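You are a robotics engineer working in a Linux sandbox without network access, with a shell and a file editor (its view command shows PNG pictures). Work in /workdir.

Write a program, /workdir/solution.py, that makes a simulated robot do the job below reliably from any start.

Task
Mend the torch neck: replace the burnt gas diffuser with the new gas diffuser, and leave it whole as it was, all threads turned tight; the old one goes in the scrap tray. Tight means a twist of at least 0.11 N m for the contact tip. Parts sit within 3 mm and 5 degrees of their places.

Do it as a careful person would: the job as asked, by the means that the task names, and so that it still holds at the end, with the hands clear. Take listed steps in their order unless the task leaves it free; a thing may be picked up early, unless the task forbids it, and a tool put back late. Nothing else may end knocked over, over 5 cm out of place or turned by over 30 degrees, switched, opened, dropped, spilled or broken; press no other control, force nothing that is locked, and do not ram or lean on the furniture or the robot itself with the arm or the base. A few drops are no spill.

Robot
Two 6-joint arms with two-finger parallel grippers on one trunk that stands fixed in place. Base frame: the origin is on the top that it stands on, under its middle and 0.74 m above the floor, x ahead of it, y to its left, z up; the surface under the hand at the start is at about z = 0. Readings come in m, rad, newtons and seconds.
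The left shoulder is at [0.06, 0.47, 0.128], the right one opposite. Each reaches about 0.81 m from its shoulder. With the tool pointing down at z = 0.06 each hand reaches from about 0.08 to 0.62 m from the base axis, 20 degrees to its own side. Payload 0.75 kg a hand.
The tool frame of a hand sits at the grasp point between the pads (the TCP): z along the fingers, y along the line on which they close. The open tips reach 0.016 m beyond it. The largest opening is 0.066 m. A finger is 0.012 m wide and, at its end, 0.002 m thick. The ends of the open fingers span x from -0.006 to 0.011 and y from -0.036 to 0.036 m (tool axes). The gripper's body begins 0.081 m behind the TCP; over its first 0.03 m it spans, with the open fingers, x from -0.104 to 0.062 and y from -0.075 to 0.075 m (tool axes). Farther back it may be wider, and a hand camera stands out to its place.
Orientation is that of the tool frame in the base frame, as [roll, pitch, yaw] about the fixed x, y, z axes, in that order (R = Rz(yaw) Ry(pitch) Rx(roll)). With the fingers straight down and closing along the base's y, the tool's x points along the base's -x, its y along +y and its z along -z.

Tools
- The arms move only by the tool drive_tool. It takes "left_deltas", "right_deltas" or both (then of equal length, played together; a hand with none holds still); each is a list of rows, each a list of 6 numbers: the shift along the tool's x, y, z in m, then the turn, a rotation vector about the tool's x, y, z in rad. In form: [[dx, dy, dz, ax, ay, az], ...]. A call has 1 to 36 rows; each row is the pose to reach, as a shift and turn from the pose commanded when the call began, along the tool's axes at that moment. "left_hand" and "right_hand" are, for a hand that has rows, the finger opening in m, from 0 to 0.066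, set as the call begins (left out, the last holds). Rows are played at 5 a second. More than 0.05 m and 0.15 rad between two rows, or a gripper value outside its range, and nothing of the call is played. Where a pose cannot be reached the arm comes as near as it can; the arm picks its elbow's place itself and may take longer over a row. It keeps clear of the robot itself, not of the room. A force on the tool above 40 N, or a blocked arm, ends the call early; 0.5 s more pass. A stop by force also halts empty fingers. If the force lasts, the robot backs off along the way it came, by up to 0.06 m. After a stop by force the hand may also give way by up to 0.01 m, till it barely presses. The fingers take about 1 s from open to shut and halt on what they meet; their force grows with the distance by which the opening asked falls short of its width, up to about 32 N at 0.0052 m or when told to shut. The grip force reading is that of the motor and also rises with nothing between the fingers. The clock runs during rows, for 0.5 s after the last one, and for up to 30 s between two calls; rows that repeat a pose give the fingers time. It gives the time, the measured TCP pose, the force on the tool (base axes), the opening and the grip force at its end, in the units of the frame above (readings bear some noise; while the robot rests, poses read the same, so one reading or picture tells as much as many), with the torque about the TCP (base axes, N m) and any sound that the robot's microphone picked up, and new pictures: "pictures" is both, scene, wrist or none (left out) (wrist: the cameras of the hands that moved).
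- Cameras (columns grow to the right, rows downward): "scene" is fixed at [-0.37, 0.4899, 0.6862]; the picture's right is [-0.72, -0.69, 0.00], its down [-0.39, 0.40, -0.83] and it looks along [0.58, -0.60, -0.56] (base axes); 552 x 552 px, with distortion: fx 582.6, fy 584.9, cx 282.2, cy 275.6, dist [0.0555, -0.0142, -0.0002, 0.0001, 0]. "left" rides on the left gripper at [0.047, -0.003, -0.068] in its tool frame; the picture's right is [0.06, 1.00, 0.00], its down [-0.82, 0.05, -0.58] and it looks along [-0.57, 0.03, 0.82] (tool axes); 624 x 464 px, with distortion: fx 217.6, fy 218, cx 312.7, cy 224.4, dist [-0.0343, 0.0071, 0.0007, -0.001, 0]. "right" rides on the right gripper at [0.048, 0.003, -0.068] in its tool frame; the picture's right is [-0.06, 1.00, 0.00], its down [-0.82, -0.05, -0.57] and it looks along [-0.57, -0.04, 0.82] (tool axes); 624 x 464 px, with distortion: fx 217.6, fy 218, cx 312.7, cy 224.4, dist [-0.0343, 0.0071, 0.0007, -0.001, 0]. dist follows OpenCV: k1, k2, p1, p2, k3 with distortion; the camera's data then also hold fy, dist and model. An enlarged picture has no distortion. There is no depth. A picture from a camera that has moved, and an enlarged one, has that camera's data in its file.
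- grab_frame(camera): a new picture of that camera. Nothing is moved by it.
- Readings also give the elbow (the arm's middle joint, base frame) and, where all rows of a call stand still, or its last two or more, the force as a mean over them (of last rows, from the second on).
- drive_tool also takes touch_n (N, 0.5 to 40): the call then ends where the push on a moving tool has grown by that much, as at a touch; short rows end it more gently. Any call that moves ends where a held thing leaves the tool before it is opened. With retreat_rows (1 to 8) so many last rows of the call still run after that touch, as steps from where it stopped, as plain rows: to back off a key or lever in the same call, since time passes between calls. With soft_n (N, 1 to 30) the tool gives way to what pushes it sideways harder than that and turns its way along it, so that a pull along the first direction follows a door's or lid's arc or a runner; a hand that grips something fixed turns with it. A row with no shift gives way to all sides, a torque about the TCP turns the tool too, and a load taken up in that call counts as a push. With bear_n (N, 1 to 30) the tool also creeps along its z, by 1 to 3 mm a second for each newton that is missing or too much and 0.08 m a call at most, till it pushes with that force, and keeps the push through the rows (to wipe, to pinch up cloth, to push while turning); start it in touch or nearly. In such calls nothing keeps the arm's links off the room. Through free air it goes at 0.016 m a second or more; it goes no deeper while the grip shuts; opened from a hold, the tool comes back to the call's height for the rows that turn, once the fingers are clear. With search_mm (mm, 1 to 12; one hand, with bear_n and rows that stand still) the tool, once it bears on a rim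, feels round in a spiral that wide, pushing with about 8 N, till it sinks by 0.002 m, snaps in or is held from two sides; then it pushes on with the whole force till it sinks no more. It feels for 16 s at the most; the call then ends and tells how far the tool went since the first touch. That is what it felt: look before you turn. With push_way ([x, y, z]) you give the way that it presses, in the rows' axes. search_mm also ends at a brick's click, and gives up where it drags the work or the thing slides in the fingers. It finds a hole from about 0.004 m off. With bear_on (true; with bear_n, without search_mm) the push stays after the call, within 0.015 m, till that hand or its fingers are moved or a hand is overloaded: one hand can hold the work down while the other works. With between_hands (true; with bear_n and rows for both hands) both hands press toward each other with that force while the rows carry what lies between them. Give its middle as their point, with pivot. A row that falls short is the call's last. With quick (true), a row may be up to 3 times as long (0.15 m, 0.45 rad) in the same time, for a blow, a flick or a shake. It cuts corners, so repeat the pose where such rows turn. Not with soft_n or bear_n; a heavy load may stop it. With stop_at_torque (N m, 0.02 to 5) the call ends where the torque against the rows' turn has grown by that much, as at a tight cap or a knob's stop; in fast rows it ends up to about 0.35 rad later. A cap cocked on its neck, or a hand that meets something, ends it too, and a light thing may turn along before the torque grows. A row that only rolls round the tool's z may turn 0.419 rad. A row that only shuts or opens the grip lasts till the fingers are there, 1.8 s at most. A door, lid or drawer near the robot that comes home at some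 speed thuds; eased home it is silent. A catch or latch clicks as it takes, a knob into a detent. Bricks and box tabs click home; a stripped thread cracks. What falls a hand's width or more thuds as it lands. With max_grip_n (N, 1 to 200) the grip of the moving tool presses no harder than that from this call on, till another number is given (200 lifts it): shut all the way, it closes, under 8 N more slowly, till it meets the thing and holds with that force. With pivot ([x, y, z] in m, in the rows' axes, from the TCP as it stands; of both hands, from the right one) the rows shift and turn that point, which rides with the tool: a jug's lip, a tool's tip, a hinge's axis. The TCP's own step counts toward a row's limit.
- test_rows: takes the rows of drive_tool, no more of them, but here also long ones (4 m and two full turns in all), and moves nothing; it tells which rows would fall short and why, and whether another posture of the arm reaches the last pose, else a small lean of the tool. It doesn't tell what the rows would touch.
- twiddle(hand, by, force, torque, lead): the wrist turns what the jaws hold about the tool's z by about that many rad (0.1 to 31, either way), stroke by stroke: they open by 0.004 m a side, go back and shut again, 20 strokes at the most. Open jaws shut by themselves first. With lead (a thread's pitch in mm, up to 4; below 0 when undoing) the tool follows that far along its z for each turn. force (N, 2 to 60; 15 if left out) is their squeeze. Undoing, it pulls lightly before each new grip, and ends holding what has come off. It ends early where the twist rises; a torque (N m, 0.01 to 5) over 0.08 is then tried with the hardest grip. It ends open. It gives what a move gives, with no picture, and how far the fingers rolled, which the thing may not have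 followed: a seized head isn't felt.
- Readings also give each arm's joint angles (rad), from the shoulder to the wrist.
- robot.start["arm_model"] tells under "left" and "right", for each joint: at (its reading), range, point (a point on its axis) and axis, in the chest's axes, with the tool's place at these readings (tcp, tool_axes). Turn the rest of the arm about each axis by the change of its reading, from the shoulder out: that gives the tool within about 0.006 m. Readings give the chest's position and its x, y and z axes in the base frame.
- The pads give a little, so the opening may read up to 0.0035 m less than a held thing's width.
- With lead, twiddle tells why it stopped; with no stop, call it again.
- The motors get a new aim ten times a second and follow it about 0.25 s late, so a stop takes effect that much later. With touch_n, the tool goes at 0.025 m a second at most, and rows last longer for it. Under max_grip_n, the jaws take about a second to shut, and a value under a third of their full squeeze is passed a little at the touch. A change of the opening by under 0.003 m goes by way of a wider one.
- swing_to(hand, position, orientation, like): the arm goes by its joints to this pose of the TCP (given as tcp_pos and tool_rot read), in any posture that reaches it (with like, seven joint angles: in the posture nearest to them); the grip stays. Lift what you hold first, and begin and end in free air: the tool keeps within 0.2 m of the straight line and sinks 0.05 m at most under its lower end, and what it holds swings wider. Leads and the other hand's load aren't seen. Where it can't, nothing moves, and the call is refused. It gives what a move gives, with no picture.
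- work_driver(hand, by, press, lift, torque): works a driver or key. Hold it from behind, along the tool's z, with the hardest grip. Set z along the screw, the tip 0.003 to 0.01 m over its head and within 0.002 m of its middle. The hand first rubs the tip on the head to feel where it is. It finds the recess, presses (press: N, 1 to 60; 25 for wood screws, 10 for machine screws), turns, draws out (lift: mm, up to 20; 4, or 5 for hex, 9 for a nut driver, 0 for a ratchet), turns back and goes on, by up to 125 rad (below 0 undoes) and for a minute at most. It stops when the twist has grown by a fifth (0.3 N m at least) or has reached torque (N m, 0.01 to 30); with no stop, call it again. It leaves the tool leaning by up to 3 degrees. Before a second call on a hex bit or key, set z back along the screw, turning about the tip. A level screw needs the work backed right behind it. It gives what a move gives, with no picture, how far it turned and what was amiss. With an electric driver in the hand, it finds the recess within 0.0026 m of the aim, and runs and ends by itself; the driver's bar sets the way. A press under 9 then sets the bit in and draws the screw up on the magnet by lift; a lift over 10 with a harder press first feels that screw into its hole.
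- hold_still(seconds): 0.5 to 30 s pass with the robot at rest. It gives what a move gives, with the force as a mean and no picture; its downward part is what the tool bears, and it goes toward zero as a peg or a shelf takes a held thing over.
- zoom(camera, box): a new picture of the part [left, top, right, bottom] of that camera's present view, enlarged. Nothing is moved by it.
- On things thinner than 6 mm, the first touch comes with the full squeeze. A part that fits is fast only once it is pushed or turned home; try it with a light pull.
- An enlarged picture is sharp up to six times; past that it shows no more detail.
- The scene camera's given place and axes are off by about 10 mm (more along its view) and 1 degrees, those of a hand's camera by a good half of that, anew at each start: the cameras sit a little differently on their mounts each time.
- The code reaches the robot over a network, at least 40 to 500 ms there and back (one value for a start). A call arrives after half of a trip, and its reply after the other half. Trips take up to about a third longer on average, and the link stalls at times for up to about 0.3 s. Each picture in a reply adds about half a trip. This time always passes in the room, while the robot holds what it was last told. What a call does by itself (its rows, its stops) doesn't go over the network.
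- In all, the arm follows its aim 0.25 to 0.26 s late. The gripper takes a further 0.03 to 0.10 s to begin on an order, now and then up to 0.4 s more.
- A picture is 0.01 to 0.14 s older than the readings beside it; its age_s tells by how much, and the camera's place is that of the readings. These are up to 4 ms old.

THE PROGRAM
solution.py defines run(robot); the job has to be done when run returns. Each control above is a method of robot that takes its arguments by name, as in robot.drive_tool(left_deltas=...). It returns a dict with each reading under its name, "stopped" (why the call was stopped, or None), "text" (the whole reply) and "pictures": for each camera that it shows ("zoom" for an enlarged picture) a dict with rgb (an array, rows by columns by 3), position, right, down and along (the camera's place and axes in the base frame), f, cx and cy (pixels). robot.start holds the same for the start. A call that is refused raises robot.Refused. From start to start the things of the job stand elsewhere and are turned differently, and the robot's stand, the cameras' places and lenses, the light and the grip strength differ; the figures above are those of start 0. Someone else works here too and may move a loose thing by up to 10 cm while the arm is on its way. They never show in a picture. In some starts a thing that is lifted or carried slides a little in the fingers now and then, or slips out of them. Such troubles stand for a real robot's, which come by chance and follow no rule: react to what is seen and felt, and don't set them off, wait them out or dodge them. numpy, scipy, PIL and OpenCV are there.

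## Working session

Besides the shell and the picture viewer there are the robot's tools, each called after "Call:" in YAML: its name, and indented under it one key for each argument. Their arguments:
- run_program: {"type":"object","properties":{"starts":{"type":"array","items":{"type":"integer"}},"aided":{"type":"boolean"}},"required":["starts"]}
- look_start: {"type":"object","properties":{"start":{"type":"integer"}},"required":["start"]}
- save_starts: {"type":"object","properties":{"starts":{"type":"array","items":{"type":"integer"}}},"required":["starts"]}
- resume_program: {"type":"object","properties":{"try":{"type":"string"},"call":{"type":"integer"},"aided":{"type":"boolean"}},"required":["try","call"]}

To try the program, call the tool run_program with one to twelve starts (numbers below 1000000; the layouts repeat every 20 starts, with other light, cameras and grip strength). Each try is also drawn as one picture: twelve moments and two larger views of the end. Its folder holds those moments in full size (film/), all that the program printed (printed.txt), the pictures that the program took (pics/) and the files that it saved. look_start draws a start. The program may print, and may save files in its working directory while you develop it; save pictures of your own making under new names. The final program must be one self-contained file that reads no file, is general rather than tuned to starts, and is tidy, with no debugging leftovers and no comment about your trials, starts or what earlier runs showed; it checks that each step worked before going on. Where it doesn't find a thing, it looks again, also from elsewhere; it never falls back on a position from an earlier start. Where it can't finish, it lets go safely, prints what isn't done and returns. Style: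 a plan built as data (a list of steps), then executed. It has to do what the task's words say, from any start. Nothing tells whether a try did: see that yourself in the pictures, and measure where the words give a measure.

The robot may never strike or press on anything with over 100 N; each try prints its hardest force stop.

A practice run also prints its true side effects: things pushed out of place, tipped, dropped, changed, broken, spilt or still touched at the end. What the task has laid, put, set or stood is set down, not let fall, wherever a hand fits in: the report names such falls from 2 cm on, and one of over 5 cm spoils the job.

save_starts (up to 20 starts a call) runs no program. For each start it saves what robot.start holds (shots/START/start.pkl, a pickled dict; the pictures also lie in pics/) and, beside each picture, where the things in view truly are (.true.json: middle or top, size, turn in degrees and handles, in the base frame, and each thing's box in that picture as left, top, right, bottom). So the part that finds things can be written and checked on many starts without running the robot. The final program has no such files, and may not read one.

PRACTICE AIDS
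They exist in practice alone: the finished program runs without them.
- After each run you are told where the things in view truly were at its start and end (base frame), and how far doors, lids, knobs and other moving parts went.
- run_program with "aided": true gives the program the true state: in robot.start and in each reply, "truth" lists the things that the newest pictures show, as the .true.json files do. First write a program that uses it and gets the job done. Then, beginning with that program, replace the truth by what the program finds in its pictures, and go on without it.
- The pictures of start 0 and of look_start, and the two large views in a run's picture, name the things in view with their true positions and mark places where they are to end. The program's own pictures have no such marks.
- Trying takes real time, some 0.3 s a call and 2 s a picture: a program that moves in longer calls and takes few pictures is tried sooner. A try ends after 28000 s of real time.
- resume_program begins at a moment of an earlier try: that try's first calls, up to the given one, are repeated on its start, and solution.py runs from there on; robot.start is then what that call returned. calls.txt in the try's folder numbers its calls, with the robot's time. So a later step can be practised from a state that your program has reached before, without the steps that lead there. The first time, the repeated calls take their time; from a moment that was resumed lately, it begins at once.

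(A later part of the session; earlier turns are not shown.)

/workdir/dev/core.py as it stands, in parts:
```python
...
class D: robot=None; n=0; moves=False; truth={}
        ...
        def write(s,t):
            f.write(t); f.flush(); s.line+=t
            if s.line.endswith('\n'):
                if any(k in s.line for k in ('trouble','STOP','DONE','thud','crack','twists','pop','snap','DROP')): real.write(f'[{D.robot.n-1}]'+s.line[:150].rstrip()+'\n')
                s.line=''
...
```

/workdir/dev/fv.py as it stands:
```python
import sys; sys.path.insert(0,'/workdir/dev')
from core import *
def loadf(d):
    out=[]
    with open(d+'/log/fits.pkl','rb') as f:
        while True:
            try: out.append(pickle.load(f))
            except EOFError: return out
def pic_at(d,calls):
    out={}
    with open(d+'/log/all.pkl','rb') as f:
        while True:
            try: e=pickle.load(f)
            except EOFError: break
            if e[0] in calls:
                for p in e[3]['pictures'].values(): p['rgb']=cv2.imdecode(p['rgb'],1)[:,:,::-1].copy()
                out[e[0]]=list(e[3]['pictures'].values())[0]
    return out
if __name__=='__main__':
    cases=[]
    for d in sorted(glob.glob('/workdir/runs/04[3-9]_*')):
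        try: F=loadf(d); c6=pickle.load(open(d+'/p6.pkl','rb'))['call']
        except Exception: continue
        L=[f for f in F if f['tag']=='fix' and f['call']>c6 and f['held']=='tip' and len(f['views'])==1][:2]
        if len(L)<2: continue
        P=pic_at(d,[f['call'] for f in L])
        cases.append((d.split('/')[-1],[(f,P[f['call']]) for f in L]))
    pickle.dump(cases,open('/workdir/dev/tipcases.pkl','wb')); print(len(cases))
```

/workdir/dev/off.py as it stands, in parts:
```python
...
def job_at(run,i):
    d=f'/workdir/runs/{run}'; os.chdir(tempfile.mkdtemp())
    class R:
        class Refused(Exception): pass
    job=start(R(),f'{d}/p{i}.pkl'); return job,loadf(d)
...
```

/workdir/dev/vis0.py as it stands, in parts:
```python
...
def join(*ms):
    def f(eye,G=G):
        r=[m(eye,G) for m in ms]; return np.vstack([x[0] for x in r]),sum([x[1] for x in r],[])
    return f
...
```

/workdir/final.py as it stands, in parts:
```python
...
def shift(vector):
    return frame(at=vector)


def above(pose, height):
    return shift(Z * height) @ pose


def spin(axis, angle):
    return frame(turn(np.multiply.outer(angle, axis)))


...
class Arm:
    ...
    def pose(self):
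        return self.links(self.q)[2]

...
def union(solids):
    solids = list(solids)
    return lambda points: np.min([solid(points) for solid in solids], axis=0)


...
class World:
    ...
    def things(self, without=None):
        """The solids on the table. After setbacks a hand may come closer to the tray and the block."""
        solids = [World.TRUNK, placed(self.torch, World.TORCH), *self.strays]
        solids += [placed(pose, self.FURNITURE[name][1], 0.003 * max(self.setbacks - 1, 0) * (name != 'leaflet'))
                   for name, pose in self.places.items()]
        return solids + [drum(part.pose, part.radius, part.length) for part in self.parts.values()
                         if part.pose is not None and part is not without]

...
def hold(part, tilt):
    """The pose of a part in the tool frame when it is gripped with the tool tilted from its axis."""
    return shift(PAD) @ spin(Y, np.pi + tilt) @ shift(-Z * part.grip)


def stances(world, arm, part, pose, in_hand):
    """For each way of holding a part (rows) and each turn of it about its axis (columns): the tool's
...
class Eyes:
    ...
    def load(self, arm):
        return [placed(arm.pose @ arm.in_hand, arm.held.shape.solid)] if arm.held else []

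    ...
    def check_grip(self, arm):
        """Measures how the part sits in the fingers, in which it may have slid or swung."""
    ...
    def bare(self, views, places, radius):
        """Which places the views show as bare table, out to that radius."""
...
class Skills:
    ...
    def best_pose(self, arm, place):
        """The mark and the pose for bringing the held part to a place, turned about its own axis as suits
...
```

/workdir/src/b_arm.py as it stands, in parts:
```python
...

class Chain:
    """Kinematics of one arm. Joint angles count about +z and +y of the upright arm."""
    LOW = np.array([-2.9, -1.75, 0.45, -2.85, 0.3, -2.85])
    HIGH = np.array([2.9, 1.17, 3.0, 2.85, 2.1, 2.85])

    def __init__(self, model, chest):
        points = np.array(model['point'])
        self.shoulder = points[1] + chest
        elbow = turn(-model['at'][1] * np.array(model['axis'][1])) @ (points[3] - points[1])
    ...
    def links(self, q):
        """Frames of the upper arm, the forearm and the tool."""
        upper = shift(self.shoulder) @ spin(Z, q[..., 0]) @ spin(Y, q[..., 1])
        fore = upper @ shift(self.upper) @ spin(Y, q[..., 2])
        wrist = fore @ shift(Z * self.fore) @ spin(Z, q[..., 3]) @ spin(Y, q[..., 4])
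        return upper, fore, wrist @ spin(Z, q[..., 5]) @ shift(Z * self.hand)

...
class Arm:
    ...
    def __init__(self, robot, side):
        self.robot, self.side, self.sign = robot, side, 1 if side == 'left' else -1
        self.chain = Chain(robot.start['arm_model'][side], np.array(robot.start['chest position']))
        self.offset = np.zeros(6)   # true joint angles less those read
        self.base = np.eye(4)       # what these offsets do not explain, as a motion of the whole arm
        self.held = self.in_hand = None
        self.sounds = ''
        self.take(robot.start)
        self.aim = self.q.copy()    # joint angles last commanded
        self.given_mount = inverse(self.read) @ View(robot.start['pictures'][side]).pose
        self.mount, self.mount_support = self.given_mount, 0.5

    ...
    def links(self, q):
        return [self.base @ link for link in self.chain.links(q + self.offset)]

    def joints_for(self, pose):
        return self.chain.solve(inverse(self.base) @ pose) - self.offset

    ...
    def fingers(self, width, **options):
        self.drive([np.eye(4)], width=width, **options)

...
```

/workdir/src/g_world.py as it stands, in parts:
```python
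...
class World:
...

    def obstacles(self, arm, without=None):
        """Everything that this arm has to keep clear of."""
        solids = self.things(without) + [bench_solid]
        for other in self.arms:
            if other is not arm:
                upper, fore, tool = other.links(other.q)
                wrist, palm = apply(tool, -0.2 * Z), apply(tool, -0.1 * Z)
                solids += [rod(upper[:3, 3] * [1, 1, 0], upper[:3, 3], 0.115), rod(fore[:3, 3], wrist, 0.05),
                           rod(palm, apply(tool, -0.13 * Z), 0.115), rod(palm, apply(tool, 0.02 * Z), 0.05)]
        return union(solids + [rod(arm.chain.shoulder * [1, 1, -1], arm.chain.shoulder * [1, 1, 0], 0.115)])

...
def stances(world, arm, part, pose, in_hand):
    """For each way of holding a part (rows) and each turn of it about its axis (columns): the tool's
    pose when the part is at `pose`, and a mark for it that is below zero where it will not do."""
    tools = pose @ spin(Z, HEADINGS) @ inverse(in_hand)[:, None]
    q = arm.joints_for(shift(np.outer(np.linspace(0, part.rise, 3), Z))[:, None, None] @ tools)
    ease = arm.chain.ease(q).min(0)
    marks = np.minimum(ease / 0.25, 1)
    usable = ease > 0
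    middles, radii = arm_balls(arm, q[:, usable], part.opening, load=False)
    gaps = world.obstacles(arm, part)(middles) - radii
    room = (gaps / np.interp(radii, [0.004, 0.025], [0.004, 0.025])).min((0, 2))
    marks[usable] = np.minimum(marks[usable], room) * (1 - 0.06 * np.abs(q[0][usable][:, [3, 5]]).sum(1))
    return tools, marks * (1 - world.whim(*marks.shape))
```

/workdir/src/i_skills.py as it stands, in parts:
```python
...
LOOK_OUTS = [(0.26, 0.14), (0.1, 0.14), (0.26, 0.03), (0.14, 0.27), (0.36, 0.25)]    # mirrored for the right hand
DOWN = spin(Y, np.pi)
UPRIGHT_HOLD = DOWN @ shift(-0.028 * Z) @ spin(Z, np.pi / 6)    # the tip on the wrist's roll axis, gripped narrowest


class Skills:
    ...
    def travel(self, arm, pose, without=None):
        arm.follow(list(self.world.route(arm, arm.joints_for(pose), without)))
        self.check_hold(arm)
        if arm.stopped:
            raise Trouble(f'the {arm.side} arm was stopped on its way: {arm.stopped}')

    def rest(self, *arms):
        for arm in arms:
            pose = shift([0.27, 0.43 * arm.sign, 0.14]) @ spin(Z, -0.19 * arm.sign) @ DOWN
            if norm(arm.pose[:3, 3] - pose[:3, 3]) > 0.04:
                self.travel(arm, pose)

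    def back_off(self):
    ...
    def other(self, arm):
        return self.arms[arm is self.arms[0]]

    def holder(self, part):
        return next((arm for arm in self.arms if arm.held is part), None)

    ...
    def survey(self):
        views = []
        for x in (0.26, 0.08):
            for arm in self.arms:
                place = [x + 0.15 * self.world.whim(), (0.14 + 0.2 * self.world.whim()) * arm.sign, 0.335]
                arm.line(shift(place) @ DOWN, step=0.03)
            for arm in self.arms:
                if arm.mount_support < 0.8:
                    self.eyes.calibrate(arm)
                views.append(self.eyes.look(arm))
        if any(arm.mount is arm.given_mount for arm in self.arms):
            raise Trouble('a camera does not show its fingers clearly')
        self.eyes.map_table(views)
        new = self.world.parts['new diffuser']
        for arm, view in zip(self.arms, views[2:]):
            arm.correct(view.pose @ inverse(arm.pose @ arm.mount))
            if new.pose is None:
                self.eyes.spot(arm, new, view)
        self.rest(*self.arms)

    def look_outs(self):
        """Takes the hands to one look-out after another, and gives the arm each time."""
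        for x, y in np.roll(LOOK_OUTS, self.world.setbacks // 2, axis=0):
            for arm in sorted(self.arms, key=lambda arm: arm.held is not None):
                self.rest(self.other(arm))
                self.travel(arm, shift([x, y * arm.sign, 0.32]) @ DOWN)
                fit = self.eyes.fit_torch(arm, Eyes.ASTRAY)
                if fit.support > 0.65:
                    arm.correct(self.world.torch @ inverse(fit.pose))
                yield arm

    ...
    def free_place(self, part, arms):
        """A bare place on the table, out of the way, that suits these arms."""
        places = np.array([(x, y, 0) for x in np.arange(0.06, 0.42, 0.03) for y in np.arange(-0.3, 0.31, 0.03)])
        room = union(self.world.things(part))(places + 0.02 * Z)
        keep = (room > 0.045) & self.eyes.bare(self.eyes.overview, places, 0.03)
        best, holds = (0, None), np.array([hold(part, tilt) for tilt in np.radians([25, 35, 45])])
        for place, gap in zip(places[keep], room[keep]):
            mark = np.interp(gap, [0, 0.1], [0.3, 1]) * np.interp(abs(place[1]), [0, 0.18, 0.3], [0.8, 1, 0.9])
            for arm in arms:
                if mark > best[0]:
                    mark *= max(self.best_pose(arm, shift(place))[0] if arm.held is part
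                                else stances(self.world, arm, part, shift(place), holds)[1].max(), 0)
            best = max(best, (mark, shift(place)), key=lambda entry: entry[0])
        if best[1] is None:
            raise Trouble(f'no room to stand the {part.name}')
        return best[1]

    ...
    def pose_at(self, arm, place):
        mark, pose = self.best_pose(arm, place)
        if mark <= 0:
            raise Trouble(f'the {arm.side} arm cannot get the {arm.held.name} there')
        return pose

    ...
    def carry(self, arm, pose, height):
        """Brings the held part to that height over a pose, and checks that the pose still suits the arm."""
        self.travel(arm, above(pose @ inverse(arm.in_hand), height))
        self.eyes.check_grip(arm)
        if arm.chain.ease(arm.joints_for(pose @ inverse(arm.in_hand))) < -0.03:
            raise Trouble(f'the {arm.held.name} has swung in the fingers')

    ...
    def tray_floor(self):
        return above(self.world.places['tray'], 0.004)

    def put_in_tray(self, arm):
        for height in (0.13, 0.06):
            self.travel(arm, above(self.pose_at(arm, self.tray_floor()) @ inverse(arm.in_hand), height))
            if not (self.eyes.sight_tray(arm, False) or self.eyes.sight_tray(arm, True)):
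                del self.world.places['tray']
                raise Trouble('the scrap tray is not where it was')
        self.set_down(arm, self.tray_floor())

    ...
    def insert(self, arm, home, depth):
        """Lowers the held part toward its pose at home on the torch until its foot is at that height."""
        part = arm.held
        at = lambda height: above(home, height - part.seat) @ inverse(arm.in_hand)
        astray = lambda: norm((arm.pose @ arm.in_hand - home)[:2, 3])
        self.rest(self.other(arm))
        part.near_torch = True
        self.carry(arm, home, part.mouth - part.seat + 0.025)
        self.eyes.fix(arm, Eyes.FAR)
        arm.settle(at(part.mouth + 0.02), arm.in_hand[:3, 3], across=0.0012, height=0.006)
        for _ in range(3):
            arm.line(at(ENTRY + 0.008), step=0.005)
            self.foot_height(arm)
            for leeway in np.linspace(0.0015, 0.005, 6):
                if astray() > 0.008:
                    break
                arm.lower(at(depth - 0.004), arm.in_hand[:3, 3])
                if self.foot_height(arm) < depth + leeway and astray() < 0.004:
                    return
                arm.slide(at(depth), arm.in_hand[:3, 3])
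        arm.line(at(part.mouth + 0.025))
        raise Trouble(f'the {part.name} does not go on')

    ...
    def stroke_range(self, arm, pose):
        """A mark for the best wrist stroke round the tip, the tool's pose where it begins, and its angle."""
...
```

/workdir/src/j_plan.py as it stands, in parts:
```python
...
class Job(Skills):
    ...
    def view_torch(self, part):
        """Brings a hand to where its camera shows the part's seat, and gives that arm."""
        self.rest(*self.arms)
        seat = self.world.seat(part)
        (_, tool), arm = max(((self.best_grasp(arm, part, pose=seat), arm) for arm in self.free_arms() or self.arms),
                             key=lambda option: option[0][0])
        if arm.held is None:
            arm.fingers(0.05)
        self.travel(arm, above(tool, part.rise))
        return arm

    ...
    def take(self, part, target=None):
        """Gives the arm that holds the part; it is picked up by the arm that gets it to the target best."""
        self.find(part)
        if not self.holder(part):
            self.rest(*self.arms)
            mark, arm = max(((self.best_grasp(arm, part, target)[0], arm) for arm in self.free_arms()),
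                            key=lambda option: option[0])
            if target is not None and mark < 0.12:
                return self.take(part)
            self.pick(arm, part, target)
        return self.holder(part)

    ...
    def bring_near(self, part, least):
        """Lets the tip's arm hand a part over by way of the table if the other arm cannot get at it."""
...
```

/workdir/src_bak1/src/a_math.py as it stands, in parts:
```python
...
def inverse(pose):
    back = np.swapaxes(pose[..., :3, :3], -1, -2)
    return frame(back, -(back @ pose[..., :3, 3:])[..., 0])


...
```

Call:
run_program:
  starts: [81,83,85,86,87,88,89,90,91,92,93,94]

```text
start 81: the program ran to its end; ended at 836 s after 443 calls; force stops 0; side effects: none; picture: runs/068_start81/film.png
truly, at the start (base frame, m): gas diffuser middle [0.17, -0.078, 0.012], turned -43.0 degrees; contact tip middle [0.24, -0.06, 0.187], turned -90.0 degrees; gas shroud middle [0.24, -0.06, 0.171], turned -90.0 degrees; scrap tray top [0.164, 0.15, 0.004], turned -82.0 degrees; tip block middle [0.124, -0.232, 0.01], turned -55.0 degrees; leaflet middle [0.536, -0.04, 0.133], turned -82.0 degrees
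truly, at the end (base frame, m): gas diffuser middle [0.241, -0.06, 0.162], turned -92.0 degrees; contact tip middle [0.24, -0.06, 0.187], turned 126.0 degrees; gas shroud middle [0.24, -0.06, 0.171], turned -46.0 degrees; burnt gas diffuser middle [0.167, 0.151, 0.016], turned -7.0 degrees; scrap tray top [0.164, 0.149, 0.004], turned -82.0 degrees; tip block middle [0.124, -0.232, 0.01], turned -55.0 degrees; clipboard middle [0.52, -0.5, 0.009], turned -86.0 degrees; scrap tray middle [0.164, 0.149, 0.015], turned -82.0 degrees
[37]   heard pop
[361]   twists 0.17 14 24.9
[383]   twists 0.19 4 25.2
[434]   heard snap
[443]DONE 444 cpu 25

start 83: the program ran to its end; ended at 744 s after 387 calls; force stops 0; side effects: none; picture: runs/068_start83/film.png
truly, at the start (base frame, m): gas diffuser middle [0.195, -0.118, 0.012], turned -118.0 degrees; contact tip middle [0.24, -0.06, 0.187], turned -90.0 degrees; gas shroud middle [0.24, -0.06, 0.171], turned -90.0 degrees; scrap tray top [0.234, 0.196, 0.004], turned -97.0 degrees; leaflet middle [0.427, -0.128, 0.133], turned -89.0 degrees; tip block middle [0.061, -0.279, 0.01], turned -114.0 degrees
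truly, at the end (base frame, m): gas diffuser middle [0.24, -0.061, 0.162], turned 178.0 degrees; contact tip middle [0.24, -0.06, 0.187], turned 130.0 degrees; gas shroud middle [0.24, -0.06, 0.171], turned -165.0 degrees; burnt gas diffuser middle [0.231, 0.198, 0.016], turned -22.0 degrees; scrap tray top [0.234, 0.195, 0.004], turned -97.0 degrees; scrap tray middle [0.234, 0.195, 0.015], turned -97.0 degrees; tip block middle [0.061, -0.279, 0.01], turned -114.0 degrees; clipboard middle [0.52, -0.5, 0.009], turned -86.0 degrees; leaflet middle [0.427, -0.128, 0.133], turned -89.0 degrees
[35]   heard pop
[326]   twists 0.21 5 33.9
[377]   heard snap
[387]DONE 388 cpu 25

start 85: the program ran to its end; ended at 845 s after 431 calls; force stops 0; side effects: none; picture: runs/068_start85/film.png
truly, at the start (base frame, m): gas diffuser middle [0.019, -0.242, 0.012], turned -170.0 degrees; gas shroud middle [0.09, -0.06, 0.171], turned -90.0 degrees; scrap tray top [0.052, 0.17, 0.004], turned -98.0 degrees; clipboard middle [0.37, -0.5, 0.009], turned -86.0 degrees; tip block middle [0.064, -0.341, 0.01], turned -96.0 degrees
truly, at the end (base frame, m): gas diffuser middle [0.09, -0.061, 0.162], turned 76.0 degrees; contact tip middle [0.09, -0.06, 0.187], turned 130.0 degrees; gas shroud middle [0.09, -0.06, 0.171], turned -75.0 degrees; burnt gas diffuser middle [0.048, 0.174, 0.016], turned -8.0 degrees; scrap tray top [0.052, 0.169, 0.004], turned -98.0 degrees; clipboard middle [0.37, -0.5, 0.009], turned -86.0 degrees; tip block middle [0.064, -0.341, 0.01], turned -96.0 degrees; scrap tray middle [0.052, 0.169, 0.015], turned -98.0 degrees; leaflet middle [0.326, 0.033, 0.133], turned -104.0 degrees
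[42]   heard pop
[375]   twists 0.22 8 33.3
[419]   heard snap
[431]DONE 432 cpu 28

start 86: the program ran to its end; ended at 730 s after 398 calls; force stops 0; side effects: none; picture: runs/068_start86/film.png
truly, at the start (base frame, m): gas diffuser middle [0.185, -0.097, 0.012], turned -70.0 degrees; contact tip middle [0.19, -0.01, 0.187], turned -90.0 degrees; gas shroud middle [0.19, -0.01, 0.171], turned -90.0 degrees; scrap tray top [0.089, 0.209, 0.004], turned -59.0 degrees; leaflet middle [0.417, -0.001, 0.133], turned -103.0 degrees; clipboard middle [0.47, -0.45, 0.009], turned -86.0 degrees; scrap tray middle [0.089, 0.209, 0.015], turned -59.0 degrees; tip block middle [0.136, -0.289, 0.01], turned -75.0 degrees
truly, at the end (base frame, m): gas diffuser middle [0.19, -0.011, 0.162], turned -147.0 degrees; contact tip middle [0.19, -0.01, 0.187], turned 115.0 degrees; gas shroud middle [0.19, -0.01, 0.171], turned 44.0 degrees; burnt gas diffuser middle [0.079, 0.201, 0.016], turned -165.0 degrees; scrap tray top [0.089, 0.208, 0.004], turned -59.0 degrees; tip block middle [0.136, -0.289, 0.01], turned -75.0 degrees; clipboard middle [0.47, -0.45, 0.009], turned -86.0 degrees; scrap tray middle [0.089, 0.208, 0.015], turned -59.0 degrees; leaflet middle [0.417, -0.001, 0.133], turned -103.0 degrees
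[37]   heard pop
[163]  trouble: the new diffuser is not where it was
[338]   twists 0.19 9 26.5
[389]   heard snap
[398]DONE 399 cpu 30

start 87: the program ran to its end; ended at 1024 s after 514 calls; force stops 0; side effects: none; picture: runs/068_start87/film.png
truly, at the start (base frame, m): gas diffuser middle [0.301, 0.107, 0.012], turned -116.0 degrees; contact tip middle [0.24, 0.04, 0.187], turned -90.0 degrees; gas shroud middle [0.24, 0.04, 0.171], turned -90.0 degrees; scrap tray top [0.148, 0.288, 0.004], turned -101.0 degrees; scrap tray middle [0.148, 0.288, 0.015], turned -101.0 degrees; leaflet middle [0.469, 0.087, 0.133], turned -78.0 degrees; clipboard middle [0.52, -0.4, 0.009], turned -86.0 degrees
truly, at the end (base frame, m): contact tip middle [0.24, 0.04, 0.187], turned 127.0 degrees; gas shroud middle [0.24, 0.04, 0.171], turned 105.0 degrees; burnt gas diffuser middle [0.151, 0.282, 0.016], turned -116.0 degrees; scrap tray top [0.148, 0.287, 0.004], turned -101.0 degrees; scrap tray middle [0.148, 0.287, 0.015], turned -101.0 degrees; clipboard middle [0.52, -0.4, 0.009], turned -86.0 degrees; tip block middle [0.222, -0.108, 0.01], turned -81.0 degrees; leaflet middle [0.469, 0.087, 0.133], turned -78.0 degrees
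[42]   heard pop
[388]   twists 0.17 14 28.9
[417]   twists 0.18 5 29.4
[473]   heard snap
[514]DONE 515 cpu 36

start 88: the program ran to its end; ended at 391 s after 171 calls; force stops 0; side effects: none; picture: runs/068_start88/film.png
truly, at the start (base frame, m): gas diffuser middle [0.12, -0.065, 0.012], turned -33.0 degrees; contact tip middle [0.14, -0.01, 0.187], turned -90.0 degrees; gas shroud middle [0.14, -0.01, 0.171], turned -90.0 degrees; scrap tray top [0.08, 0.194, 0.004], turned -86.0 degrees; leaflet middle [0.379, 0.101, 0.133], turned -90.0 degrees; clipboard middle [0.42, -0.45, 0.009], turned -86.0 degrees; scrap tray middle [0.08, 0.194, 0.015], turned -86.0 degrees
truly, at the end (base frame, m): gas diffuser middle [0.396, -0.243, 0.012], turned -19.0 degrees; contact tip middle [0.209, 0.271, 0.021], turned 59.0 degrees; gas shroud middle [0.212, 0.186, 0.039], turned 14.0 degrees; burnt gas diffuser middle [0.14, -0.01, 0.162], turned -90.0 degrees; scrap tray top [0.08, 0.194, 0.004], turned -86.0 degrees; clipboard middle [0.42, -0.45, 0.009], turned -86.0 degrees; scrap tray middle [0.08, 0.194, 0.015], turned -86.0 degrees; tip block middle [0.085, -0.172, 0.01], turned -53.0 degrees; leaflet middle [0.379, 0.101, 0.133], turned -90.0 degrees
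[36]   heard pop
[71]  trouble: no room to stand the new diffuser
[134]  trouble: max() iterable argument is empty
[134]  trouble: max() iterable argument is empty
[134]  trouble: max() iterable argument is empty
[134]  trouble: max() iterable argument is empty
[134]  trouble: max() iterable argument is empty
[134]  trouble: max() iterable argument is empty
[171]NOT DONE take the burnt diffuser off

start 89: the program ran to its end; ended at 721 s after 383 calls; force stops 0; side effects: none; picture: runs/068_start89/film.png
truly, at the start (base frame, m): gas diffuser middle [0.199, -0.113, 0.012], turned 75.0 degrees; contact tip middle [0.34, -0.06, 0.187], turned -90.0 degrees; gas shroud middle [0.34, -0.06, 0.171], turned -90.0 degrees; scrap tray top [0.294, 0.186, 0.004], turned -72.0 degrees; tip block middle [0.177, -0.24, 0.01], turned -97.0 degrees; leaflet middle [0.552, 0.007, 0.133], turned -73.0 degrees; scrap tray middle [0.294, 0.186, 0.015], turned -72.0 degrees
truly, at the end (base frame, m): gas diffuser middle [0.34, -0.06, 0.162], turned 89.0 degrees; contact tip middle [0.34, -0.06, 0.187], turned 131.0 degrees; gas shroud middle [0.34, -0.06, 0.171], turned -108.0 degrees; burnt gas diffuser middle [0.291, 0.187, 0.016], turned -29.0 degrees; scrap tray top [0.295, 0.187, 0.004], turned -73.0 degrees; tip block middle [0.177, -0.24, 0.01], turned -97.0 degrees; scrap tray middle [0.295, 0.187, 0.015], turned -73.0 degrees; clipboard middle [0.62, -0.5, 0.009], turned -86.0 degrees
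[37]   heard pop
[327]   twists 0.19 4 33.3
[372]   heard snap
[383]DONE 384 cpu 22

start 90: the program ran to its end; ended at 693 s after 409 calls; force stops 0; side effects: none; picture: runs/068_start90/film.png
truly, at the start (base frame, m): gas diffuser middle [0.151, -0.056, 0.012], turned 128.0 degrees; contact tip middle [0.24, -0.06, 0.187], turned -90.0 degrees; gas shroud middle [0.24, -0.06, 0.171], turned -90.0 degrees; scrap tray top [0.233, 0.162, 0.004], turned -70.0 degrees; scrap tray middle [0.233, 0.162, 0.015], turned -70.0 degrees; leaflet middle [0.519, -0.108, 0.133], turned -86.0 degrees; tip block middle [0.071, -0.303, 0.01], turned -116.0 degrees
truly, at the end (base frame, m): gas diffuser middle [0.241, -0.06, 0.162], turned 112.0 degrees; contact tip middle [0.24, -0.06, 0.187], turned 128.0 degrees; gas shroud middle [0.24, -0.06, 0.171], turned -90.0 degrees; burnt gas diffuser middle [0.227, 0.162, 0.016], turned 5.0 degrees; scrap tray top [0.233, 0.162, 0.004], turned -70.0 degrees; tip block middle [0.071, -0.303, 0.01], turned -116.0 degrees; scrap tray middle [0.233, 0.162, 0.015], turned -70.0 degrees; clipboard middle [0.52, -0.5, 0.009], turned -86.0 degrees; leaflet middle [0.519, -0.108, 0.133], turned -86.0 degrees
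[42]   heard pop
[344]   twists 0.19 9 33.4
[393]   heard snap
[409]DONE 410 cpu 24

start 91: the program ran to its end; ended at 932 s after 526 calls; force stops 0; side effects: none; picture: runs/068_start91/film.png
truly, at the start (base frame, m): gas diffuser middle [0.234, -0.116, 0.012], turned 88.0 degrees; gas shroud middle [0.24, -0.06, 0.171], turned -90.0 degrees; scrap tray top [0.154, 0.193, 0.004], turned -86.0 degrees; tip block middle [0.181, -0.297, 0.01], turned -72.0 degrees; clipboard middle [0.52, -0.5, 0.009], turned -86.0 degrees; scrap tray middle [0.154, 0.193, 0.015], turned -86.0 degrees
truly, at the end (base frame, m): gas diffuser middle [0.24, -0.061, 0.162], turned 12.0 degrees; contact tip middle [0.24, -0.06, 0.187], turned 127.0 degrees; gas shroud middle [0.24, -0.06, 0.171], turned -90.0 degrees; burnt gas diffuser middle [0.15, 0.196, 0.016], turned -26.0 degrees; scrap tray top [0.154, 0.193, 0.004], turned -86.0 degrees; tip block middle [0.181, -0.297, 0.01], turned -72.0 degrees; clipboard middle [0.52, -0.5, 0.009], turned -86.0 degrees; scrap tray middle [0.154, 0.193, 0.015], turned -86.0 degrees; leaflet middle [0.456, 0.042, 0.133], turned -73.0 degrees
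[44]   heard pop
[395]   twists 0.15 14 24.0
[467]   twists 0.17 14 24.3
[514]   heard snap
[526]DONE 527 cpu 36

start 92: the program ran to its end; ended at 815 s after 495 calls; force stops 0; side effects: none; picture: runs/068_start92/film.png
truly, at the start (base frame, m): gas diffuser middle [0.308, 0.083, 0.012], turned -104.0 degrees; gas shroud middle [0.24, -0.06, 0.171], turned -90.0 degrees; scrap tray top [0.112, 0.162, 0.004], turned -112.0 degrees; leaflet middle [0.562, 0.042, 0.133], turned -86.0 degrees; clipboard middle [0.52, -0.5, 0.009], turned -86.0 degrees; scrap tray middle [0.112, 0.162, 0.015], turned -112.0 degrees
truly, at the end (base frame, m): gas diffuser middle [0.241, -0.06, 0.162], turned -121.0 degrees; contact tip middle [0.24, -0.06, 0.187], turned 127.0 degrees; gas shroud middle [0.24, -0.06, 0.171], turned -121.0 degrees; burnt gas diffuser middle [0.11, 0.156, 0.016], turned -36.0 degrees; scrap tray top [0.113, 0.161, 0.004], turned -112.0 degrees; clipboard middle [0.52, -0.5, 0.009], turned -86.0 degrees; tip block middle [0.095, -0.18, 0.01], turned -82.0 degrees; scrap tray middle [0.113, 0.161, 0.015], turned -112.0 degrees
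[42]   heard pop
[356]   twists 0.15 14 24.0
[431]   twists 0.17 14 24.4
[482]   heard snap
[495]DONE 496 cpu 24

start 93: the program ran to its end; ended at 689 s after 380 calls; force stops 0; side effects: none; picture: runs/068_start93/film.png
truly, at the start (base frame, m): gas diffuser middle [0.125, -0.163, 0.012], turned 126.0 degrees; contact tip middle [0.09, -0.01, 0.187], turned -90.0 degrees; gas shroud middle [0.09, -0.01, 0.171], turned -90.0 degrees; scrap tray top [0.085, 0.235, 0.004], turned -77.0 degrees; leaflet middle [0.365, 0.009, 0.133], turned -83.0 degrees; clipboard middle [0.37, -0.45, 0.009], turned -86.0 degrees; scrap tray middle [0.085, 0.235, 0.015], turned -77.0 degrees
truly, at the end (base frame, m): gas diffuser middle [0.09, -0.011, 0.162], turned 169.0 degrees; contact tip middle [0.09, -0.01, 0.187], turned 131.0 degrees; gas shroud middle [0.09, -0.01, 0.171], turned -90.0 degrees; burnt gas diffuser middle [0.086, 0.237, 0.016], turned -92.0 degrees; scrap tray top [0.085, 0.234, 0.004], turned -77.0 degrees; clipboard middle [0.37, -0.45, 0.009], turned -86.0 degrees; scrap tray middle [0.085, 0.234, 0.015], turned -77.0 degrees; leaflet middle [0.365, 0.009, 0.133], turned -83.0 degrees
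[35]   heard pop
[325]   twists 0.2 7 32.9
[371]   heard snap
[380]DONE 381 cpu 26

start 94: the program ran to its end; ended at 791 s after 410 calls; force stops 0; side effects: none; picture: runs/068_start94/film.png
truly, at the start (base frame, m): gas diffuser middle [0.154, -0.02, 0.012], turned -147.0 degrees; gas shroud middle [0.24, 0.04, 0.171], turned -90.0 degrees; scrap tray top [0.187, 0.29, 0.004], turned -52.0 degrees; scrap tray middle [0.187, 0.29, 0.015], turned -52.0 degrees; leaflet middle [0.51, 0.142, 0.133], turned -79.0 degrees; clipboard middle [0.52, -0.4, 0.009], turned -86.0 degrees
truly, at the end (base frame, m): gas shroud middle [0.24, 0.04, 0.171], turned -90.0 degrees; burnt gas diffuser middle [0.184, 0.286, 0.016], turned 40.0 degrees; scrap tray top [0.188, 0.289, 0.004], turned -52.0 degrees; scrap tray middle [0.188, 0.289, 0.015], turned -52.0 degrees; clipboard middle [0.52, -0.4, 0.009], turned -86.0 degrees; leaflet middle [0.51, 0.142, 0.133], turned -79.0 degrees; tip block middle [0.065, -0.104, 0.01], turned -81.0 degrees
[36]   heard pop
[322]   twists 0.18 6 33.0
[365]   heard snap
[410]DONE 411 cpu 27
```

```bash
cd /workdir && sed -n '1,/== 3/p' runs/068_start88/dbg.txt | cut -c1-120; cat dev/off.py
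```

```text
== 0 look the table over (call 0, cpu 0)
  [6] fingers l sup 0.85/176 x -1.5 -0.2 -1.5 0.3 -0.0 0.3
  [11] fingers r sup 0.77/172 x -0.7 1.3 -6.6 -0.3 0.3 0.2
  [19] fingers r sup 0.89/177 x 0.5 1.4 -6.8 -0.4 -0.5 0.2
  [20] torch  sup 0.28/298 x 3.2 0.1 -0.4 1.7 0.1 -0.5
  [20] torch  sup 0.16/298 x -1.9 5.8 -1.3 -0.8 0.6 0.2
  [20] torch  sup 0.91/47 x 6.2 -4.6 -1.0 0.2 -0.1 2.3
  [20] torch  sup 0.91/47 x -2.0 4.8 -0.6 -0.3 -0.0 2.3
  [20] torch  sup 0.85/295 x -0.7 3.0 0.1 -0.7 1.6 -3.6
  [20] torch  sup 0.39/276 x -0.9 -2.1 3.3 -0.2 1.1 -3.3
  [20] torch  sup 0.22/295 x -2.1 -0.3 1.3 0.1 0.1 -0.2
  [20] torch  sup 0.79/240 x 3.0 1.3 -1.1 0.0 0.4 -0.2
   panel red [0.089 0.193 1.648] [0.2  0.1  1.34 1.17]
   panel white [ 0.374  0.088 -1.572] [1.08 1.04 0.88 0.85]
   panel wood [ 0.083 -0.178  2.218] [0.   0.09 1.61 1.7 ]
  [21] sight new diffuser l sup 0.89/104 x -2.7 7.7 2.2 -0.7 -0.4 0.0
== 1 take the shroud off and stand it aside (call 25, cpu 5)
  [30] fix l sup 0.92/205 x 3.4 3.7 -5.2 -0.4 -0.9 0.4
  [33] fix l sup 0.85/162 x 1.0 0.9 -0.3 0.1 0.8 -0.1
   heard pop
  [37] grip l sup 0.87/120 x 0.0 -0.6 1.3 -0.0 0.3 -0.0
  [40] grip l sup 0.88/121 x -1.1 -0.3 -0.4 0.1 -0.4 -0.0
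   foreign 0 71
  [55] sight shroud l sup 0.83/117 x -0.3 -0.4 0.1 -0.4 0.4 0.0
== 2 get the new diffuser within reach (call 56, cpu 7)
  [63] sight new diffuser r sup 0.76/101 x -4.2 4.4 2.3 0.2 0.5 -0.0
  [67] sight new diffuser r sup 0.81/104 x 0.2 0.1 0.0 0.0 0.1 0.0
  [71] grip r sup 0.68/97 x 0.7 -0.3 2.3 0.2 -0.0 0.0
  trouble: no room to stand the new diffuser
== 3 unscrew the contact tip (call 74, cpu 8)
import sys; sys.path.insert(0,'/workdir/dev')
from fv import *
import tempfile
def job_at(run,i):
    d=f'/workdir/runs/{run}'; os.chdir(tempfile.mkdtemp())
    class R:
        class Refused(Exception): pass
    job=start(R(),f'{d}/p{i}.pkl'); return job,loadf(d)
if __name__=='__main__':
  for run,i,name in (('056_start37',8,'burnt diffuser'),('056_start4',8,'burnt diffuser'),('056_start5',2,'new diffuser'),('056_start7',6,'tip')):
    job,F=job_at(run,i); w=job.world; part=w.parts[name]
    f=[f for f in F if f['tag']=='sight '+name and f['support']>0.55][-1]
    g=f['guess']; part.pose=f['pose'].copy(); part.mounted=False
    mid=apply(f['pose'],Z*part.length/2); ax=f['pose'][:3,2]
    part.pose=part.lying(mid*[1,1,0],np.arctan2(ax[1],ax[0])) if lies(f['pose']) else shift(mid*[1,1,0])
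    print(run,name,mid,ax,f['support'],{k:np.round(np.r_[v[:2,3],np.degrees(np.arctan2(v[1,0],v[0,0]))],3).tolist() for k,v in w.places.items()})
    holds=np.array([hold(part,t) for t in TILTS]); print('   tilt ',np.degrees(TILTS))
    for arm in job.arms:
        print(arm.side[0],'pick',np.round(stances(w,arm,part,part.pose,holds)[1].max(1),2))
        print('  tgt ',np.round(stances(w,arm,part,w.seat(part) if name=='tip' else shift(mid*[1,1,0]),holds)[1].max(1),2))
```

View /workdir/runs/068_start88/film.png

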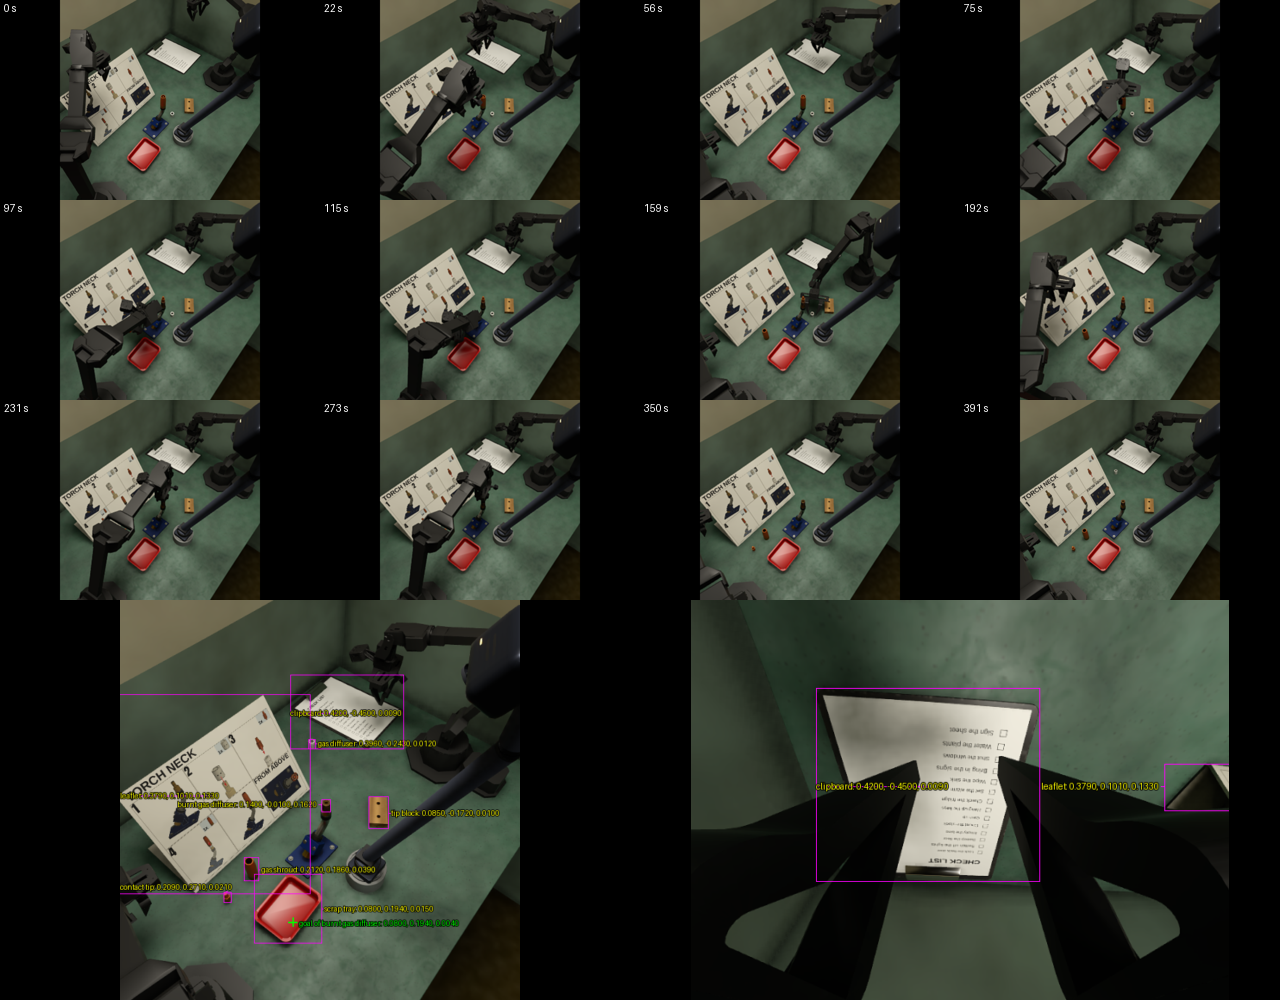

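```bash
cd /workdir/dev && cat > fp.py <<'E'
from off import *
import time
run,i=sys.argv[1],int(sys.argv[2])
job,F=job_at(run,i); w=job.world; part=w.parts['new diffuser']; L,R=job.arms
print('held',[a.held and a.held.name for a in job.arms],'tilt',R.held and np.degrees(np.arccos(-R.in_hand[2,2])))
xs,ys=np.arange(0.06,0.42,0.03),np.arange(-0.3,0.31,0.03)
places=np.array([(x,y,0) for x in xs for y in ys])
room=union(w.things(part))(places+0.02*Z); bare=job.eyes.bare(job.eyes.overview,places,0.03)
holds=np.array([hold(part,t) for t in np.radians([25,35,45])]); allh=np.array([hold(part,t) for t in np.radians([0,15,25,35,45,52,60])])
print('     '+' '.join(f'{y:7.2f}' for y in ys[4:17]))
for ix,x in enumerate(xs[:9]):
    row=[]
    for iy,y in list(enumerate(ys))[4:17]:
        k=ix*len(ys)+iy; p=shift(places[k])
        if room[k]<0.02: row.append('      #'); continue
        r=job.best_pose(R,p)[0] if R.held else stances(w,R,part,p,holds)[1].max(); l=stances(w,L,part,p,holds)[1].max(); l2=stances(w,L,part,p,allh)[1].max()
        f=lambda v:'-' if v<=0 else str(min(int(v*10),9))
        row.append(f"{'r' if room[k]<=0.045 else ' '}{' ' if bare[k] else 'b'} {f(l)}{f(l2)}/{f(r)}")
    print(f'{x:.2f} '+' '.join(row))
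print({k:p.pose[:3,3] for k,p in w.parts.items() if p.pose is not None})
E
python fp.py 068_start88 3; cd ..; for r in 052_start28 055_start48; do grep -A12 "== 2" runs/$r/dbg.txt | cut -c1-90 | head -9; python - <<E
import pickle,numpy as np
S=pickle.load(open('runs/$r/p3.pkl','rb')); print({k:np.round(p['pose'][:3,3],3) for k,p in S['parts'].items() if p['pose'] is not None},S['tip_arm'])
E
done
```

```text
held [None, 'new diffuser'] tilt 44.741178477410244
       -0.18   -0.15   -0.12   -0.09   -0.06   -0.03   -0.00    0.03    0.06    0.09    0.12    0.15    0.18
0.06       #       #       # r  -9/0 r  -0/1       #       #       # r  11/- r  08/-       #       #       #
0.09       #       #       # r  -2/1 r  --/4       #       #       #       #       #       #       #       #
0.12       #       # r  11/5  b 13/5 rb --/5       #       #       #       #       #       #       #       #
0.15 r  55/4 r  44/5    11/5    55/5 rb 22/5       #       #       #       #       #       #       #       #
0.18    55/5    66/5    55/5    55/5 r  11/5       #       #       #       #       # r  -4/- r  33/-       #
0.21    12/5    44/5    35/4    35/3    35/2 r  14/1 r  12/- r  24/- r  35/- r  26/- r  24/-       #       #
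0.24    --/5 r  22/5 r  33/5 r  33/3 r  06/1 r  -4/- r  -3/- r  26/- r  47/- r  37/- r  44/- r  22/-       #
0.27    --/5 r  --/5       #       #       #       #       #       #       #       #       #       #       #
0.30    --/5 r  --/4       #       #       #       #       #       #       #       #       #       #       #
{'shroud': array([0.21, 0.18, 0.  ]), 'tip': array([ 0.138, -0.016,  0.166]), 'burnt diffuser': array([ 0.138, -0.016,  0.15 ])}
== 2 get the new diffuser within reach (call 57, cpu 6)
  [63] sight new diffuser r sup 0.86/100 x 0.5 4.4 3.7 0.7 -0.2 0.0
  [67] sight new diffuser r sup 0.83/103 x 0.1 0.4 0.6 -0.0 0.1 -0.0
  [71] grip r sup 0.89/82 x 0.8 -1.5 0.5 0.1 -0.2 0.0
   ROUTE spare -0.006587411801927703
  [75] grip r sup 0.78/91 x 0.3 -1.3 -5.5 -0.2 0.9 -0.0
   foreign 0 90
  [90] sight new diffuser r sup 0.90/101 x 0.4 0.0 -0.7 -0.1 0.5 -0.0
== 3 unscrew the contact tip (call 91, cpu 8)
{'shroud': array([ 0.179, -0.182,  0.   ]), 'tip': array([ 0.137, -0.018,  0.166]), 'burnt diffuser': array([ 0.137, -0.018,  0.15 ]), 'new diffuser': array([0.21 , 0.182, 0.   ])} right
== 2 get the new diffuser within reach (call 65, cpu 6)
   ROUTE cramp 0.006482958606627698 0.00023326735557026312
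  [71] sight new diffuser r sup 0.89/99 x -1.7 3.8 0.3 0.4 -0.2 0.0
  [75] sight new diffuser r sup 0.90/103 x -0.0 -0.1 0.2 -0.0 0.1 0.0
  [79] grip r sup 0.98/77 x -0.3 0.5 0.9 -0.2 0.2 0.0
   ROUTE cramp 0.008559456399867913 0.0
  [83] grip r sup 0.81/87 x -0.5 0.8 -0.2 -0.2 -0.0 0.0
   foreign 0 84
  [101] sight new diffuser r sup 0.87/101 x -0.6 0.0 -0.1 -0.1 -0.1 0.0
{'shroud': array([ 0.181, -0.186,  0.   ]), 'tip': array([ 0.137, -0.017,  0.166]), 'burnt diffuser': array([ 0.137, -0.017,  0.15 ]), 'new diffuser': array([ 0.211,  0.184, -0.   ])} right
```

```bash
cd /workdir && python - <<'E'
def sub(p,old,new):
    s=open(p).read(); assert s.count(old)==1,(p,old,s.count(old)); open(p,'w').write(s.replace(old,new))
sub('src/b_arm.py','''class Chain:''','''DOWN = spin(Y, np.pi)


class Chain:''')
sub('src/i_skills.py','''DOWN = spin(Y, np.pi)
''','')
sub('src/b_arm.py','''        self.offset = np.zeros(6)   # true''','''        self.rest_pose = shift([0.27, 0.43 * self.sign, 0.14]) @ spin(Z, -0.19 * self.sign) @ DOWN
        self.offset = np.zeros(6)   # true''')
sub('src/i_skills.py','''            pose = shift([0.27, 0.43 * arm.sign, 0.14]) @ spin(Z, -0.19 * arm.sign) @ DOWN
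            if norm(arm.pose[:3, 3] - pose[:3, 3]) > 0.04:
                self.travel(arm, pose)
''','''            if norm((arm.pose - arm.rest_pose)[:3, 3]) > 0.04:
                self.travel(arm, arm.rest_pose)
''')
sub('src/g_world.py','''    def obstacles(self, arm, without=None):
        """Everything that this arm has to keep clear of."""''','''    def obstacles(self, arm, without=None, later=False):
        """Everything that this arm has to keep clear of, now or later, when the other arm rests."""''')
sub('src/g_world.py','''other.links(other.q)''','''other.links(other.joints_for(other.rest_pose) if later else other.q)''')
sub('src/g_world.py','''world.obstacles(arm, part)(middles)''','''world.obstacles(arm, part, later=True)(middles)''')
sub('src/i_skills.py','''        self.travel(arm, above(pose @ inverse(arm.in_hand), height))
        self.eyes.check_grip(arm)
''','''        self.rest(self.other(arm))
        self.travel(arm, above(pose @ inverse(arm.in_hand), height))
        self.eyes.check_grip(arm)
''')
sub('src/i_skills.py','''        self.rest(self.other(arm))
        part.near_torch = True
''','''        part.near_torch = True
''')
sub('src/i_skills.py','''            self.travel(arm, above(self.pose_at(arm, self.tray_floor()) @ inverse(arm.in_hand), height))
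''','''            self.carry(arm, self.pose_at(arm, self.tray_floor()), height)
''')
sub('src/i_skills.py','''        keep = (room > 0.045) & self.eyes.bare(self.eyes.overview, places, 0.03)
''','''        margin = 0.03 - 0.003 * self.world.setbacks
        keep = (room > margin + 0.015) & self.eyes.bare(self.eyes.overview, places, margin)
''')
sub('src/j_plan.py','''        self.rest(*self.arms)
        self.tip_arm = max(self.arms[::-1], key=lambda arm: round(self.stroke_range(arm, tip.pose)[0], 2))
        self.bring_near(new, self.EASY)
''','''        if self.tip_arm is None:
            self.rest(*self.arms)
            self.tip_arm = max(self.arms[::-1], key=lambda arm: round(self.stroke_range(arm, tip.pose)[0], 2))
        self.bring_near(new, self.EASY if self.world.setbacks < 3 else 0.05)
''')
sub('src/j_plan.py','''        if not self.holder(part):
            self.rest(*self.arms)
            mark, arm''','''        if not self.holder(part):
            mark, arm''')
sub('src/j_plan.py','''        self.rest(*self.arms)
        seat = self.world.seat(part)
''','''        seat = self.world.seat(part)
''')
sub('src/j_plan.py','''        if arm.held is None:
            arm.fingers(0.05)
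''','''        self.rest(self.other(arm))
        if arm.held is None:
            arm.fingers(0.05)
''')
E
sed -n '/def view_torch/,/def fetch/p' src/j_plan.py; grep -n "still_bare\|strays" src/*.py
```

```text
    def view_torch(self, part):
        """Brings a hand to where its camera shows the part's seat, and gives that arm."""
        seat = self.world.seat(part)
        (_, tool), arm = max(((self.best_grasp(arm, part, pose=seat), arm) for arm in self.free_arms() or self.arms),
                             key=lambda option: option[0][0])
        self.rest(self.other(arm))
        if arm.held is None:
            arm.fingers(0.05)
        self.travel(arm, above(tool, part.rise))
        return arm

    def find(self, part):
        """Makes sure that it is known where a part is."""
        if self.holder(part):
            self.check_hold(self.holder(part))
        elif part.pose is None:
            if not (part.near_torch and self.eyes.seek_on_torch(self.view_torch(part), part)):
                self.search(part)

    def take(self, part, target=None):
        """Gives the arm that holds the part; it is picked up by the arm that gets it to the target best."""
        self.find(part)
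        if not self.holder(part):
            mark, arm = max(((self.best_grasp(arm, part, target)[0], arm) for arm in self.free_arms()),
                            key=lambda option: option[0])
            if target is not None and mark < 0.12:
                return self.take(part)
            self.pick(arm, part, target)
        return self.holder(part)

    def fetch(self, part, target):
src/g_world.py:104:        self.arms, self.torch, self.places, self.strays = arms, None, {}, []
src/g_world.py:138:        solids = [World.TRUNK, placed(self.torch, World.TORCH), *self.strays]
src/h_eyes.py:211:    def still_bare(self, arm, place):
src/i_skills.py:212:        if place[2, 3] == 0 and not self.eyes.still_bare(arm, place):
src/i_skills.py:213:            self.world.strays.append(drum(place, 0.03, 0.03))
```

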